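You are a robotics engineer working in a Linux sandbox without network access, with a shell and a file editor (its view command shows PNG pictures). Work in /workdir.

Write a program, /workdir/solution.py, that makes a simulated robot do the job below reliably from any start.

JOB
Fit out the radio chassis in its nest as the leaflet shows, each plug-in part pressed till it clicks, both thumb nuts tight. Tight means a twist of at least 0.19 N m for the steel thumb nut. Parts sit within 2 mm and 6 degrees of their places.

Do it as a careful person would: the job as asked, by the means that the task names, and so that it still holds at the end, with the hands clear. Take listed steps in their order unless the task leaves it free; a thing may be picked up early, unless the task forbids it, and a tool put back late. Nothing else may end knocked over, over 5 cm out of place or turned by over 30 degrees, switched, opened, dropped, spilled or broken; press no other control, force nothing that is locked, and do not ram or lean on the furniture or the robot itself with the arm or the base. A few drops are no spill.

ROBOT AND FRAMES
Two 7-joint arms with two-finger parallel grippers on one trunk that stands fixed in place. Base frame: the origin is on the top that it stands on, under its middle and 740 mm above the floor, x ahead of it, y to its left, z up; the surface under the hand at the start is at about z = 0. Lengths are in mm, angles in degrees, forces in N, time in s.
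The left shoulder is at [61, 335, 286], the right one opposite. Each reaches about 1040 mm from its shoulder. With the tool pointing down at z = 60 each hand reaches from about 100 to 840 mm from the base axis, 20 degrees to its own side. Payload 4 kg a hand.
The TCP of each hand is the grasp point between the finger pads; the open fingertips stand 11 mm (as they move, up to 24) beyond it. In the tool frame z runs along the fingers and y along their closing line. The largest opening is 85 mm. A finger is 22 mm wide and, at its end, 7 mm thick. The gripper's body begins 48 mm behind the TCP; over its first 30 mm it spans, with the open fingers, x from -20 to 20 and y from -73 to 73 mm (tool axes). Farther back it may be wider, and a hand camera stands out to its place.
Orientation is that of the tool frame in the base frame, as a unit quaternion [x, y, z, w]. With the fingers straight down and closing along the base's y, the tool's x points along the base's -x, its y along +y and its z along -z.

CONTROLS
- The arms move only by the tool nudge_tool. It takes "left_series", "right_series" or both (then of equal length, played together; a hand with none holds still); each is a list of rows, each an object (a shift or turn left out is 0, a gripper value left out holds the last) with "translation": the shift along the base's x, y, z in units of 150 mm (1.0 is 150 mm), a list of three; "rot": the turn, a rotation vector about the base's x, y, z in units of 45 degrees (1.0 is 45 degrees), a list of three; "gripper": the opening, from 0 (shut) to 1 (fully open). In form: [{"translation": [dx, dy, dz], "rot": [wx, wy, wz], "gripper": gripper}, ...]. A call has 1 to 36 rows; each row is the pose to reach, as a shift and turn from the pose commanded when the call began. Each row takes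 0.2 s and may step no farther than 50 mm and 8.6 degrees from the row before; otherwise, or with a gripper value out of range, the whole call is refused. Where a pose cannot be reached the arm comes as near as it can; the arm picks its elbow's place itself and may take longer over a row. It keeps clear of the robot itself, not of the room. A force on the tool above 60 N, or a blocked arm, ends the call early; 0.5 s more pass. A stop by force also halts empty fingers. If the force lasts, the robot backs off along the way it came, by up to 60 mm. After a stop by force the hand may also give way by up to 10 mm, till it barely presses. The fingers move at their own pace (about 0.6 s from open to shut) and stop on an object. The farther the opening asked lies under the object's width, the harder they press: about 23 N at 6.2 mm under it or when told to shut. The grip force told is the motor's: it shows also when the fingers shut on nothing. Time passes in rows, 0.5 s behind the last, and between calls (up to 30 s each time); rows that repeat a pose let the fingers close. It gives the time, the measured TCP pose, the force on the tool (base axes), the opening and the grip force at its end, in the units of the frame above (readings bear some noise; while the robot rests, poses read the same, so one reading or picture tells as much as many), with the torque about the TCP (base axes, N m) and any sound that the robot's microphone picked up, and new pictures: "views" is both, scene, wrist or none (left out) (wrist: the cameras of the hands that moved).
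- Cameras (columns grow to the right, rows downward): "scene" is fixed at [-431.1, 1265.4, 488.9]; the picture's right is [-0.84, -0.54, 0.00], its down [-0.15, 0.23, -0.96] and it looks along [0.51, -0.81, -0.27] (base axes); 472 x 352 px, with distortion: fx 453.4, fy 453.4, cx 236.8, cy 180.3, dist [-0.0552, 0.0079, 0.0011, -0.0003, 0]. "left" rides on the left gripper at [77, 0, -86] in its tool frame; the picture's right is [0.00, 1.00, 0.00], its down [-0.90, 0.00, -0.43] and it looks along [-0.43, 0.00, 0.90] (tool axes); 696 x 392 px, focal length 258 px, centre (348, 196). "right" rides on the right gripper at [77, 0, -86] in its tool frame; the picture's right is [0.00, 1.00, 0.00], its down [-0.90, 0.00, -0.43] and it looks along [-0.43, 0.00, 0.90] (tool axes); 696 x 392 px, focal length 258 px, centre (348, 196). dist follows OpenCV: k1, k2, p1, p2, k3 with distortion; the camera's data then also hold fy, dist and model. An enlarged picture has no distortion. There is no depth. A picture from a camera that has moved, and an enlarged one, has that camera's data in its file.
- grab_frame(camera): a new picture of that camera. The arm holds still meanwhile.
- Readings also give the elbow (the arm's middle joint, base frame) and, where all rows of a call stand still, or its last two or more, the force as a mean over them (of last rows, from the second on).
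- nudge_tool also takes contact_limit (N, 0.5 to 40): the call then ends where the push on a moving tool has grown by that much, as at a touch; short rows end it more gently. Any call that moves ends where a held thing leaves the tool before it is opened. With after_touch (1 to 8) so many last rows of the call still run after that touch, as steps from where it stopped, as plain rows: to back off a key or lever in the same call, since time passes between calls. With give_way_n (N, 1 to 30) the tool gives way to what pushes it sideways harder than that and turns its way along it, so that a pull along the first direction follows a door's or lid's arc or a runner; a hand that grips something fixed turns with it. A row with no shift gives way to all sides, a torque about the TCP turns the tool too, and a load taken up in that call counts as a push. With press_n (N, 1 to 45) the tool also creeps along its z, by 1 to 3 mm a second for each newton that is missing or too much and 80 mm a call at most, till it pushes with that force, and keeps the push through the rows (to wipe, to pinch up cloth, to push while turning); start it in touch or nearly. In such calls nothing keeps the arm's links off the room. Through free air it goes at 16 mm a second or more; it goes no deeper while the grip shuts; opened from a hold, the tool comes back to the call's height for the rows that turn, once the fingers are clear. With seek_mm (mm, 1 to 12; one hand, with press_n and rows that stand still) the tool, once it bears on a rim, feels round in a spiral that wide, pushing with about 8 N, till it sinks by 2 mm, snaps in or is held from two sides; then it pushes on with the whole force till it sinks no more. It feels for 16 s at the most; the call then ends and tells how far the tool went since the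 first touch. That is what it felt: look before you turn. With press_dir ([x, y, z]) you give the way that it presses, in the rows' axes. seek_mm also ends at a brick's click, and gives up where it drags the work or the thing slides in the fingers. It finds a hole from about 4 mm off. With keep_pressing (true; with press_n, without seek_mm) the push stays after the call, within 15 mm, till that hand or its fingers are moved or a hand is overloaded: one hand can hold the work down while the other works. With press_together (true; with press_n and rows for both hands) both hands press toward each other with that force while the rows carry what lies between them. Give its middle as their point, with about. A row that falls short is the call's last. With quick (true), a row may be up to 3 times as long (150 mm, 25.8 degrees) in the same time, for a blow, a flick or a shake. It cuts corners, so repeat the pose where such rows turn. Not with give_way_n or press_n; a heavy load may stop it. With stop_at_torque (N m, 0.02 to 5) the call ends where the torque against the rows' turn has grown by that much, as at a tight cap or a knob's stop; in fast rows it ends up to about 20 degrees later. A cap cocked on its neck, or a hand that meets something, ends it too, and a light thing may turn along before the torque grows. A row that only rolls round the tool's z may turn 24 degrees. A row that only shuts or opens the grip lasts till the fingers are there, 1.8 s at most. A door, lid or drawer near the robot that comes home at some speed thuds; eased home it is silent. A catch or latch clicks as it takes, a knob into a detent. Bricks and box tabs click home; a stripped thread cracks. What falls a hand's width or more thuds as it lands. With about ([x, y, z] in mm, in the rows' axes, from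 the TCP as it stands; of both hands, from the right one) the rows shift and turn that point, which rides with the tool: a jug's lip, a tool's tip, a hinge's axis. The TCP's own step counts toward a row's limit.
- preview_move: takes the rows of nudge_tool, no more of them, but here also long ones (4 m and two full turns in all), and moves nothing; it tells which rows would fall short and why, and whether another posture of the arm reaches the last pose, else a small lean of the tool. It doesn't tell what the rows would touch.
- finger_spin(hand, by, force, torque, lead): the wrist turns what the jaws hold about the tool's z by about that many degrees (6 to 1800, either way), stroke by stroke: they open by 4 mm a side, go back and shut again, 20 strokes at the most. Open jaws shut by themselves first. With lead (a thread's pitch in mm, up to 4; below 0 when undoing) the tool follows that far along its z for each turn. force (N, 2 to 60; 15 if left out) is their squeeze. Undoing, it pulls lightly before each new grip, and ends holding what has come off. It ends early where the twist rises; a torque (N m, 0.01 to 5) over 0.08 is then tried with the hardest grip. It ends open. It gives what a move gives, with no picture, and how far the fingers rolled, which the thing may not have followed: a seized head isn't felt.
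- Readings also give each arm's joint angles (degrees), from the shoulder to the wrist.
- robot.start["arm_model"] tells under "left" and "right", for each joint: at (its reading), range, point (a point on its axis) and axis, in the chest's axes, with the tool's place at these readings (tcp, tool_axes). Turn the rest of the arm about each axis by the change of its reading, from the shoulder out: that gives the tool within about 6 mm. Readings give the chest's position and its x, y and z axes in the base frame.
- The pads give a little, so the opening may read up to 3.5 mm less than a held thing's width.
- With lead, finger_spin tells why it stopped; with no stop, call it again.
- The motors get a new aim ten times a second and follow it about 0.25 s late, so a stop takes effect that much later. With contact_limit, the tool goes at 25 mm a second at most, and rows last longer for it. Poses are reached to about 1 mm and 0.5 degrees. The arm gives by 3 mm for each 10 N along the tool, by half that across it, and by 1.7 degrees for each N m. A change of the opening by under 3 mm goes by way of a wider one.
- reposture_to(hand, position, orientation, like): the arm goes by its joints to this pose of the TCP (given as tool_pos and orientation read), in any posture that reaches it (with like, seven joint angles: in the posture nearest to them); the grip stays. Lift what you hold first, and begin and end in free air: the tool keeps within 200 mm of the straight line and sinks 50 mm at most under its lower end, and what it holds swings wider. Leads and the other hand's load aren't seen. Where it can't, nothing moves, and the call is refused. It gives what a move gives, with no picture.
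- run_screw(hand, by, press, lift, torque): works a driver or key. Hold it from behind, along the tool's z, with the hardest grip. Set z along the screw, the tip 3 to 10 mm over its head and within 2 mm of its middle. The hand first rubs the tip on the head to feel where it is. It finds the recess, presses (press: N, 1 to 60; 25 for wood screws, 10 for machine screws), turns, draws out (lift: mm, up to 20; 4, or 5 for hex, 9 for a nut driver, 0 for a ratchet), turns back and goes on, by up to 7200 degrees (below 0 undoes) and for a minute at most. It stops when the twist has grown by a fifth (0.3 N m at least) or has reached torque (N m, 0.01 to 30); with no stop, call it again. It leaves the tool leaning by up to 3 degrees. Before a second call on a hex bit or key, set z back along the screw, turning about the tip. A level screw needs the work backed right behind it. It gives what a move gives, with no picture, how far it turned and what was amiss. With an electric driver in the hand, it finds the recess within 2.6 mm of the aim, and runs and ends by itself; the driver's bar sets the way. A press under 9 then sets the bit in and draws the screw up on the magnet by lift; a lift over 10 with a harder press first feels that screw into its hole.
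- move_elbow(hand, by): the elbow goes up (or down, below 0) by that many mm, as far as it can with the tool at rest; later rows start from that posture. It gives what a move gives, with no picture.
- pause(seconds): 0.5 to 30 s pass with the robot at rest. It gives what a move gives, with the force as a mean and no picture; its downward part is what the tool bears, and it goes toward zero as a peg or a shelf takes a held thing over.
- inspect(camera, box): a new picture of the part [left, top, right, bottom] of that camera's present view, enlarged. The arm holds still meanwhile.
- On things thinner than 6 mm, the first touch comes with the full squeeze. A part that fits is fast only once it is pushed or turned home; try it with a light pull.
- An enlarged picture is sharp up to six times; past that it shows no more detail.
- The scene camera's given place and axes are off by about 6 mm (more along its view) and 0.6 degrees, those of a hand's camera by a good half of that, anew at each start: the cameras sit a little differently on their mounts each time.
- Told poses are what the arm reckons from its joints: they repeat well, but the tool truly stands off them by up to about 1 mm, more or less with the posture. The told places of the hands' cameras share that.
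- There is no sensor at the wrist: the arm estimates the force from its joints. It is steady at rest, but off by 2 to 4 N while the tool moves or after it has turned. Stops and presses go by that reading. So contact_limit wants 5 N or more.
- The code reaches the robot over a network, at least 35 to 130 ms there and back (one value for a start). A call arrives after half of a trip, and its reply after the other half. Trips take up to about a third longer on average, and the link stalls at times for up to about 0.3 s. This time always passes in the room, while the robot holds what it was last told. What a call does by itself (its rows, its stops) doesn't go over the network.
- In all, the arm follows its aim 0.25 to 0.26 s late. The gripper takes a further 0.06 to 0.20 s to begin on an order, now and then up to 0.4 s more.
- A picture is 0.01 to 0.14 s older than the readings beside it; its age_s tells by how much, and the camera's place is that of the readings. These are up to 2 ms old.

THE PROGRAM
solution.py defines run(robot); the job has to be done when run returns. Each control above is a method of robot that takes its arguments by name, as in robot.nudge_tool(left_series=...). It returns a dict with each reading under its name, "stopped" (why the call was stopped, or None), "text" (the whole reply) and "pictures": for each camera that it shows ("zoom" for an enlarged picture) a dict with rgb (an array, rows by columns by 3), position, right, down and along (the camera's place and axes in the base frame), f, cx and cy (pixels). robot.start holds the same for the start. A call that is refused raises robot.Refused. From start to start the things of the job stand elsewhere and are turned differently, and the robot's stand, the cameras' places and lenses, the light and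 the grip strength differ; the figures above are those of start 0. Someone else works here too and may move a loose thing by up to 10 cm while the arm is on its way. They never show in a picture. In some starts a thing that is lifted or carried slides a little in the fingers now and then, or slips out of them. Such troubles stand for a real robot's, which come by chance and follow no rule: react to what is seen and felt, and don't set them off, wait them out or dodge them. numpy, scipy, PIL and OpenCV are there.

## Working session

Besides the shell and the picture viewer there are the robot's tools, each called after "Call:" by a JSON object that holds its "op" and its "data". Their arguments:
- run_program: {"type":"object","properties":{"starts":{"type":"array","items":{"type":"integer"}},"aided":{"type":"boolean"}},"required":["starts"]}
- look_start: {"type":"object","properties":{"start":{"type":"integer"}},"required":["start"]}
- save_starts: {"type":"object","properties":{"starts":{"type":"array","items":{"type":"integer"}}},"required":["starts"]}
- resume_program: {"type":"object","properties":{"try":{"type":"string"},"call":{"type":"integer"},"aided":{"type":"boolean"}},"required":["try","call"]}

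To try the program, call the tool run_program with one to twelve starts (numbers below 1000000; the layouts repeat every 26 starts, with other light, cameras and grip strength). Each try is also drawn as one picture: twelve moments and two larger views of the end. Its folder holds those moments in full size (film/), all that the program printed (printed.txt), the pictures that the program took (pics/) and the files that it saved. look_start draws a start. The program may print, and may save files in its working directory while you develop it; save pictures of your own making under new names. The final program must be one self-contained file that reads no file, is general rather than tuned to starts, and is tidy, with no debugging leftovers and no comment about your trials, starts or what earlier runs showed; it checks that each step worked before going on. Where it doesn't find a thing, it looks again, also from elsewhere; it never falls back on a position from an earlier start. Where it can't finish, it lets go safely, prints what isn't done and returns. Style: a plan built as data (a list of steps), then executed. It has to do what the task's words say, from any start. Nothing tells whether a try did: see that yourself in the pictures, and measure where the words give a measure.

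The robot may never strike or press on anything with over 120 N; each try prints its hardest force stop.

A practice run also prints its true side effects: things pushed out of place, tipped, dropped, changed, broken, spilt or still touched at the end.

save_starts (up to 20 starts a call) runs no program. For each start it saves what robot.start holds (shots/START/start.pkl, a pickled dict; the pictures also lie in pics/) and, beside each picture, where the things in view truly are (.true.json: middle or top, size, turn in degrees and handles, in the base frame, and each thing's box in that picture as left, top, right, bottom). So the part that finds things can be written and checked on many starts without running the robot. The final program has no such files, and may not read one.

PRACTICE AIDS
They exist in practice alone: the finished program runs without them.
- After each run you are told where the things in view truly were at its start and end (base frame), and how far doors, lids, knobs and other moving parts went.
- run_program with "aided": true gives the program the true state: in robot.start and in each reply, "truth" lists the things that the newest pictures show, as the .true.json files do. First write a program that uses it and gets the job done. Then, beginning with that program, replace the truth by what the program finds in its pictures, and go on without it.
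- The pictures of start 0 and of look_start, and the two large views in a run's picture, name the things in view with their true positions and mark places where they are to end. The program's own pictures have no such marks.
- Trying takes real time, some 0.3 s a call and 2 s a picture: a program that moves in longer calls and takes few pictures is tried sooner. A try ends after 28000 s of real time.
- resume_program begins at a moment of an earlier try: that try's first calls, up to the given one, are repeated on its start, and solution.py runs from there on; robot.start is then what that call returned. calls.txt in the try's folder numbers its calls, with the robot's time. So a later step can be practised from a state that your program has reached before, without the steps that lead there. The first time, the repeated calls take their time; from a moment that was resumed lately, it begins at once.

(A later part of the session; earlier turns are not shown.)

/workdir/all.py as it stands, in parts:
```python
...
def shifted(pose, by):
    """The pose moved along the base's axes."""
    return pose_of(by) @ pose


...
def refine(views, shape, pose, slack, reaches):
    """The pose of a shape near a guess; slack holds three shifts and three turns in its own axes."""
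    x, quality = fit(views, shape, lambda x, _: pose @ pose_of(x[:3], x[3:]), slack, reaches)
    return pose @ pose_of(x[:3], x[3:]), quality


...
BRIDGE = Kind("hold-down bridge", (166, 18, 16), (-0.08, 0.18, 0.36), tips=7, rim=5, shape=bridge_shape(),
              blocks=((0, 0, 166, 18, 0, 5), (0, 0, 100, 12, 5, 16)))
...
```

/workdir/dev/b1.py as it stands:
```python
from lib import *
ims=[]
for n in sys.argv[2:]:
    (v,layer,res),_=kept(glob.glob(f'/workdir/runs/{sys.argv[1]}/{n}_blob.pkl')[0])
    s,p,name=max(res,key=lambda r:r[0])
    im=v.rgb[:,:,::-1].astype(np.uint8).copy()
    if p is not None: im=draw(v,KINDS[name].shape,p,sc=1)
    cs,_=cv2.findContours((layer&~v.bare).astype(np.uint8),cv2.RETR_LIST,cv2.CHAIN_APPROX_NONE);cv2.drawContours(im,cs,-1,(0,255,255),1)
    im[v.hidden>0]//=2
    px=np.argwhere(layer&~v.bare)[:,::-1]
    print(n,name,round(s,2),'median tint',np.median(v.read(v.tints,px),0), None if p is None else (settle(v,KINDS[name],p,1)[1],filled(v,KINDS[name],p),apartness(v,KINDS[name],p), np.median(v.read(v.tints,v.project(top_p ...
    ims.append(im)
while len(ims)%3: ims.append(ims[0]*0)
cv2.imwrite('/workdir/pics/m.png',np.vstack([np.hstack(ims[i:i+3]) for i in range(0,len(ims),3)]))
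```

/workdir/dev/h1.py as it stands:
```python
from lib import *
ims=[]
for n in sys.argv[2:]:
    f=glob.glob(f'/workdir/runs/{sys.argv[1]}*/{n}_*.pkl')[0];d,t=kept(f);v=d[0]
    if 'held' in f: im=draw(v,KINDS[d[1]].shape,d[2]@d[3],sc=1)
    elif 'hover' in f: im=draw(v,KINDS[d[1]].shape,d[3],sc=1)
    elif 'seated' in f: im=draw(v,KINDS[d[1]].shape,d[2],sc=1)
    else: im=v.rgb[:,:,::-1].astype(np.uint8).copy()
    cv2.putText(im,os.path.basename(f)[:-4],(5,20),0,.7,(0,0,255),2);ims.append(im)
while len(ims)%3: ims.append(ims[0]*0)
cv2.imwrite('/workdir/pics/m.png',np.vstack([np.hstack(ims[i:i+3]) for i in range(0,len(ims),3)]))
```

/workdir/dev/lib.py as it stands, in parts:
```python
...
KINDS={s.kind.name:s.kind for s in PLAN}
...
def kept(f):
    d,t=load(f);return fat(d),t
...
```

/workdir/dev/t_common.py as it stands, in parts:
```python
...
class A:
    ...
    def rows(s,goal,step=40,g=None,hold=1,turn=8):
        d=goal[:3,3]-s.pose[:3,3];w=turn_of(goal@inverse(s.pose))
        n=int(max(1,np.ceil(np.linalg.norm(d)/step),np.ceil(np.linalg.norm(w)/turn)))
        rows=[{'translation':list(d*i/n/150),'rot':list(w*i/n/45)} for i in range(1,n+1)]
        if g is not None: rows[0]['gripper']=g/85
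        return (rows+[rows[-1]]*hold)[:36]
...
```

```bash
cd /workdir && grep -n -B7 -A3 "pop" runs/023_start4/log.txt | cut -c1-230 | head -40; grep -h "in hand" runs/02[23]*/log.txt | cut -c1-130
```

```text
274-[450 #236] in hand gold shield can [ 0.    0.11  0.33 -0.    0.    0.07] 0.4751998371191231
275-[450 #236]    kept 042_held
276-[450 #236] board [ 0.13 -0.43  0.35] 0.9469946930697113
277-[451 #237]       l nudge [ -0.08  -0.45 -27.09] g=-1 lim=None -> [144.8, -126.4, 61.5] w 21.9 F [-2.1, 0.3, -1.4] 
278-[455 #238]       l nudge [  0.    0.  -16.5] g=-1 lim=9 -> [144.8, -126.0, 53.8] w 21.9 F [1.7, -1.6, 0.3] stopped in row 14 (left hand): the force on the tool changed by as much as was asked; the commanded pose now lies on th
279-[456 #239]       l nudge [ 0.    0.   -8.99] g=-1 lim=9 -> [144.9, -126.4, 53.8] w 21.9 F [1.9, 0.6, 1.8] stopped in row 6 (left hand): the force on the tool changed by as much as was asked; the commanded pose now lies on the 
280-[456 #239] plug (0, 0) 9 -0.0 [0.04 0.15] ['snap']
281:[458 #240]       l nudge [0 0 0] g=28 lim=None -> [144.8, -126.3, 53.7] w 28.1 F [1.1, 0.8, 0.1]  heard: pop
282-[459 #241]       l nudge [ 0.    0.   73.02] g=-1 lim=None -> [145.2, -126.0, 127.1] w 28.1 F [0.6, 1.8, 0.0] 
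283-[459 #242]    kept 043_seated
284:[459 #242] seated gold shield can ['snap', 'pop']
285-[459 #242] STEP black heat sink into its socket right pitch 0 cost 10 final True [ 344.12 -448.24    0.  ]
286-[459 #242] TROUBLE there is no free way for the arm
287-[463 #244]       l nudge [-0.    0.    8.46] g=-1 lim=None -> [145.4, -126.6, 135.3] w 28.1 F [1.2, 0.8, 0.7] 
[128 #73] in hand green main board [-0.33  0.17 -0.18  0.01 -0.01  0.2 ] 0.936914970476717
[165 #92] in hand brown power connector [ 0.    0.16  0.18 -0.   -0.    0.09] 0.48193451328922227
[200 #110] in hand grey speaker connector [ 0.   -0.03 -1.72  0.    0.   -0.05] 0.8001568189166198
[232 #128] in hand yellow phone connector [-0.   -0.17 -0.24  0.    0.   -0.07] 0.6752128380292054
[271 #147] in hand silver tuner [ 0.    0.24 -1.57 -0.    0.    0.19] 0.8168999740770957
[304 #166] in hand blue wireless module [-0.   -0.37 -2.17  0.   -0.   -0.22] 0.7334024970668058
[363 #200] in hand gold shield can [ 0.   -0.    0.18 -0.   -0.    0.07] 0.6231239907283672
[390 #217] in hand black heat sink [-0.    0.01  0.96  0.   -0.   -0.01] 0.6020495665126153
[418 #233] in hand orange relay [-0.   -0.   -1.47 -0.    0.    0.  ] 0.760702173900018
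[457 #253] in hand orange relay [ 0.   -0.24  0.44  0.    0.   -0.11] 0.7236648623864871
[486 #271] in hand green blade fuse [ 0.   -0.06 -1.08  0.    0.   -0.02] 0.6292596327165738
[512 #288] in hand red blade fuse [ 0.   -0.12 -1.34  0.    0.   -0.04] 0.7798595735746643
[543 #307] in hand white spacer [ 0.    0.09  0.35 -0.    0.    0.01] 0.6119238612210753
[685 #413] in hand hold-down bridge [-0.05  0.17  0.17  0.13 -0.76 -0.07] 0.8574538426732135
[713 #431] in hand steel thumb nut [-0.    0.18 -0.29 -0.    0.   -0.  ] 0.7411735016679237
[960 #460] in hand steel thumb nut [-0.   -0.3   0.   -0.    0.    0.04] 0.8821913415152846
[992 #478] in hand steel thumb nut [ 0.   -0.1   0.35 -0.   -0.    0.  ] 0.8872424180680237
[173 #87] in hand green main board [ 0.2   0.1   0.47 -0.17  0.16  0.06] 0.8880893972892572
[214 #107] in hand brown power connector [-0.   -0.15  1.08  0.    0.   -0.08] 0.5296321393061935
[251 #130] in hand brown power connector [-0.   -0.14  0.56  0.    0.   -0.07] 0.8450255408029116
[276 #146] in hand brown power connector [-0.   -0.09 -0.1   0.    0.   -0.06] 0.5800245302696793
[318 #166] in hand grey speaker connector [-0.    0.06 -1.64 -0.   -0.    0.09] 0.833451842065565
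[417 #218] in hand silver tuner [ 0.    0.15  0.55  0.   -0.    0.14] 0.748464867635249
[450 #236] in hand gold shield can [ 0.    0.11  0.33 -0.    0.    0.07] 0.4751998371191231
[481 #256] in hand orange relay [ 0.   -0.13 -1.73  0.    0.   -0.01] 0.9567952460048149
[543 #286] in hand red blade fuse [-0.   -0.11 -1.19  0.   -0.   -0.02] 0.45388612882327256
[575 #303] in hand white spacer [ 0.   -0.05  0.34 -0.    0.    0.01] 0.7746030187472824
[624 #332] in hand steel thumb nut [-0.    0.18 -0.5   0.    0.    0.  ] 0.8638994071320971
[861 #361] in hand steel thumb nut [-0.   -0.17  0.12 -0.    0.   -0.  ] 0.8326941888242014
```

```bash
cd /workdir/dev && cat > v1.py <<'EOF'
from lib import *
for f in [f for a in sys.argv[1:] for f in sorted(glob.glob(f'/workdir/runs/{a}*/*_seated.pkl'))]:
    (v,n,seat),tr=kept(f);k=KINDS[n]
    sh=copy.copy(k.shape);sh.rows=sh.rows[sh.rows[:,2]>k.rim+3] if k is not BRIDGE else sh.rows
    r=[refine([v],sh,shifted(seat,z*Z),(.2,.2,3,.01,.01,.2),(2,1.4,1,.6,.4)) for z in (0,4.5)]
    t=[t for t in tr or [] if t['name']==n];t=min(t,key=lambda t:np.linalg.norm(t['centre'][:2]-seat[:2,3])) if t else None
    print(f.split('/')[-2][:12],f[-14:-11],n[:12].ljust(12),[(round(float((p-seat)[2,3]),1),round(float(q),2)) for p,q in r],t and round(t['centre'][2]-k.size[2]/2-seat[2,3],1))
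EOF
python3 v1.py 022 023; python3 h1.py 023 043 $(ls ../runs/023_start4 | grep seated | grep -v 043 | head -5 | cut -c1-3); sed -n '205,212p;226,234p;258,264p' ../runs/023_start4/log.txt | cut -c1-420
```

```text
022_start1 028 brown power  [(-0.1, 0.97), (5.0, 0.68)] 0.2
022_start1 031 grey speaker [(0.0, 0.97), (1.3, 0.95)] -0.0
022_start1 034 yellow phone [(-0.3, 0.98), (5.0, 0.68)] 0.2
022_start1 037 silver tuner [(-0.6, 0.91), (6.0, 0.6)] 0.0
022_start1 040 blue wireles [(-0.0, 0.96), (4.6, 0.61)] -0.2
022_start1 043 gold shield  [(-0.1, 0.93), (4.2, 0.67)] 0.2
022_start1 046 black heat s [(-1.1, 0.68), (4.7, 0.39)] 0.2
022_start1 049 orange relay [(-0.1, 0.99), (1.7, 0.91)] 0.2
022_start1 052 orange relay [(0.2, 1.0), (1.5, 0.82)] 0.1
022_start1 055 green blade  [(-0.5, 0.89), (2.1, 0.78)] -0.4
022_start1 058 red blade fu [(-0.5, 0.81), (2.4, 0.76)] -0.5
022_start1 061 white spacer [(0.6, 0.86), (5.3, 0.48)] 0.9
022_start1 088 hold-down br [(-1.0, 0.87), (-0.0, 0.83)] -0.6
023_start4 034 brown power  [(-0.3, 0.98), (6.8, 0.71)] -0.0
023_start4 040 silver tuner [(-0.1, 0.82), (4.1, 0.76)] 0.1
023_start4 043 gold shield  [(-1.1, 0.93), (3.2, 0.7)] 0.0
023_start4 046 orange relay [(-0.3, 1.0), (1.7, 0.82)] 0.1
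023_start4 052 white spacer [(0.1, 0.84), (3.0, 0.51)] 0.9
[327 #170]       l nudge [  0.     0.   -14.25] g=-1 lim=14 -> [241.9, -147.7, 60.5] w 13.9 F [0.1, 0.6, -0.3] stopped in row 11 (left hand): the force on the tool changed by as much as was asked; the commanded pose now lies on the row's line, as far along as t
[327 #170] plug (0, 0) 14 3.4 [-0.11  0.12] []
[330 #171]       l nudge [  0.     0.   -12.45] g=-1 lim=19 -> [242.4, -148.4, 56.9] w 13.9 F [-2.7, 4.4, 15.4]  heard: snap
[330 #171] plug (0, 0) 19 -0.2 [-0.81 -0.39] ['snap']
[332 #172]       l nudge [0 0 0] g=20 lim=None -> [242.4, -148.3, 56.9] w 20.1 F [-1.3, 0.5, -0.1] 
[334 #173]       l nudge [ 0.    0.   73.14] g=-1 lim=None -> [241.7, -148.0, 121.1] w 20.1 F [-0.4, 0.0, -1.3] 
[334 #173] TROUBLE the hand did not reach its place: None
[336 #175]       l nudge [ 0.    0.   14.53] g=-1 lim=None -> [241.7, -147.7, 135.5] w 20.1 F [-1.4, -0.3, -0.5] 
[375 #196] hover yellow phone connector 0.7576067516713386 0.8641975308641975 [ 0.6  -1.91  0.  ] 0.15198229863641735
[375 #196]    kept 037_hover
[377 #197]       r nudge [ -6.79  17.34 -50.15] g=-1 lim=None -> [75.2, 249.1, 58.6] w 26.0 F [0.3, 1.2, -2.3] 
[379 #198]       r nudge [  0.   0. -22.] g=-1 lim=7 -> [75.1, 248.1, 35.7] w 26.0 F [0.0, 0.5, 1.6] 
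[381 #199]       r nudge [0 0 0] g=0 lim=None -> [75.1, 248.2, 35.9] w 13.9 F [0.2, 0.7, 1.7] 
[382 #200]       r nudge [ 0.  0. 95.] g=-1 lim=None -> [75.2, 248.5, 86.7] w 13.9 F [1.5, -0.3, -1.8]  right hand out of reach, approached as far as the arm can: row 3 (row 3: the arm would meet the other arm; short by 21.0 mm and 0.0 degrees)
[382 #200] TROUBLE the hand did not reach its place: None
[385 #203]       r nudge [ 0.    0.   48.05] g=-1 lim=None -> [75.1, 248.4, 86.7] w 13.9 F [1.7, -0.3, -1.5]  right hand out of reach, approached as far as the arm can: row 1 (row 1: the arm would meet the other arm; short by 10.0 mm and 0.0 degrees)
[385 #203] STEP silver tuner into its socket left pitch 0 cost 3 final True [ 336.37 -211.17    0.  ]
[427 #223]       l nudge [ 0.    0.   73.08] g=-1 lim=None -> [192.0, -106.5, 135.7] w 18.9 F [0.2, 0.4, -0.7] 
[427 #224]    kept 040_seated
[427 #224] seated silver tuner ['snap']
[427 #224] STEP blue wireless module into its socket right pitch 16 cost 29 final True [ 150.1  -505.89    0.  ]
[427 #224] TROUBLE there is no free way for the arm
[431 #226] STEP gold shield can into its socket left pitch 0 cost 2 final True [ 286.19 -309.08    0.  ]
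[436 #227]       l repos [ 71  62   0  41   0  78 -38] -> [286.5, -309.1, 106.7] w 18.9 F [-1.3, 0.9, 0.7] [ 71  62   1  40  -1  78 -38] 
```

View /workdir/pics/m.png

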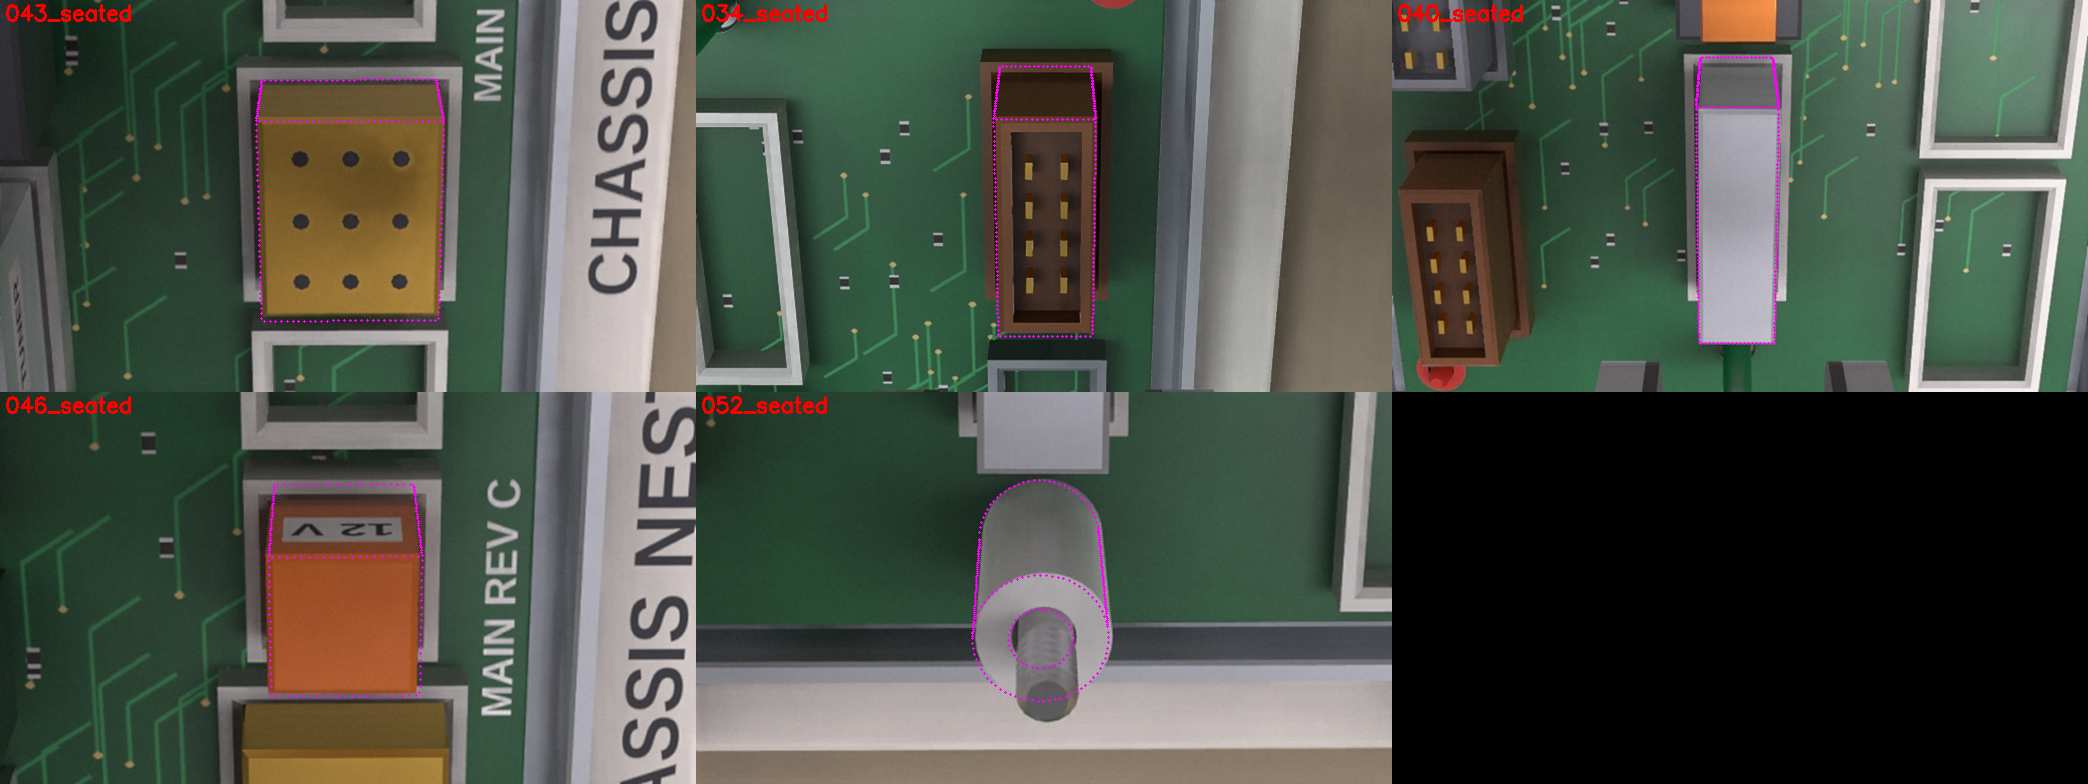

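```bash
cd /workdir/dev && python3 b1.py 023_start4 066 071 075 084 086 092 070 074 100
```

```text
066 steel thumb nut 0.14 median tint [-0.04  0.12 -0.18] (np.float64(0.19361649845941648), np.float64(0.7407407407407407), np.float64(0.9644400678374091), array([-0.04,  0.11, -0.18], dtype=float32))
071 steel thumb nut 0.1 median tint [-0.06  0.11  0.04] (np.float64(0.19679914207726867), np.float64(0.2962962962962963), np.float64(1.0), array([-0.03,  0.06, -0.04], dtype=float32))
075 steel thumb nut 0.11 median tint [-0.07  0.14 -0.12] (np.float64(0.2038562466760461), np.float64(0.4444444444444444), np.float64(0.8575867426204039), array([-0.01,  0.03, -0.23], dtype=float32))
084 steel thumb nut 0.27 median tint [-0.08  0.18  0.05] (np.float64(0.3655960887399566), np.float64(0.868421052631579), np.float64(0.9895083567158717), array([-0.07,  0.18,  0.05], dtype=float32))
086 steel thumb nut 0.21 median tint [-0.07  0.18 -0.02] (np.float64(0.23529215928080902), np.float64(0.8765432098765432), np.float64(0.9696686198237234), array([-0.07,  0.18, -0.02], dtype=float32))
092 steel thumb nut 0.11 median tint [-0.06  0.11 -0.19] (np.float64(0.1943242332739347), np.float64(0.35802469135802467), np.float64(0.9848163542285181), array([-0.02,  0.05, -0.28], dtype=float32))
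070 steel thumb nut 0.04 median tint [-0.78 -0.25 -0.48] (np.float64(0.10683883705705423), np.float64(0.18518518518518517), np.float64(1.0), array([-0.77, -0.24, -0.48], dtype=float32))
074 steel thumb nut 0.0 median tint [-0.77 -0.26 -0.51] None
100 steel thumb nut 0.0 median tint [-0.67 -0.22 -0.42] None
```

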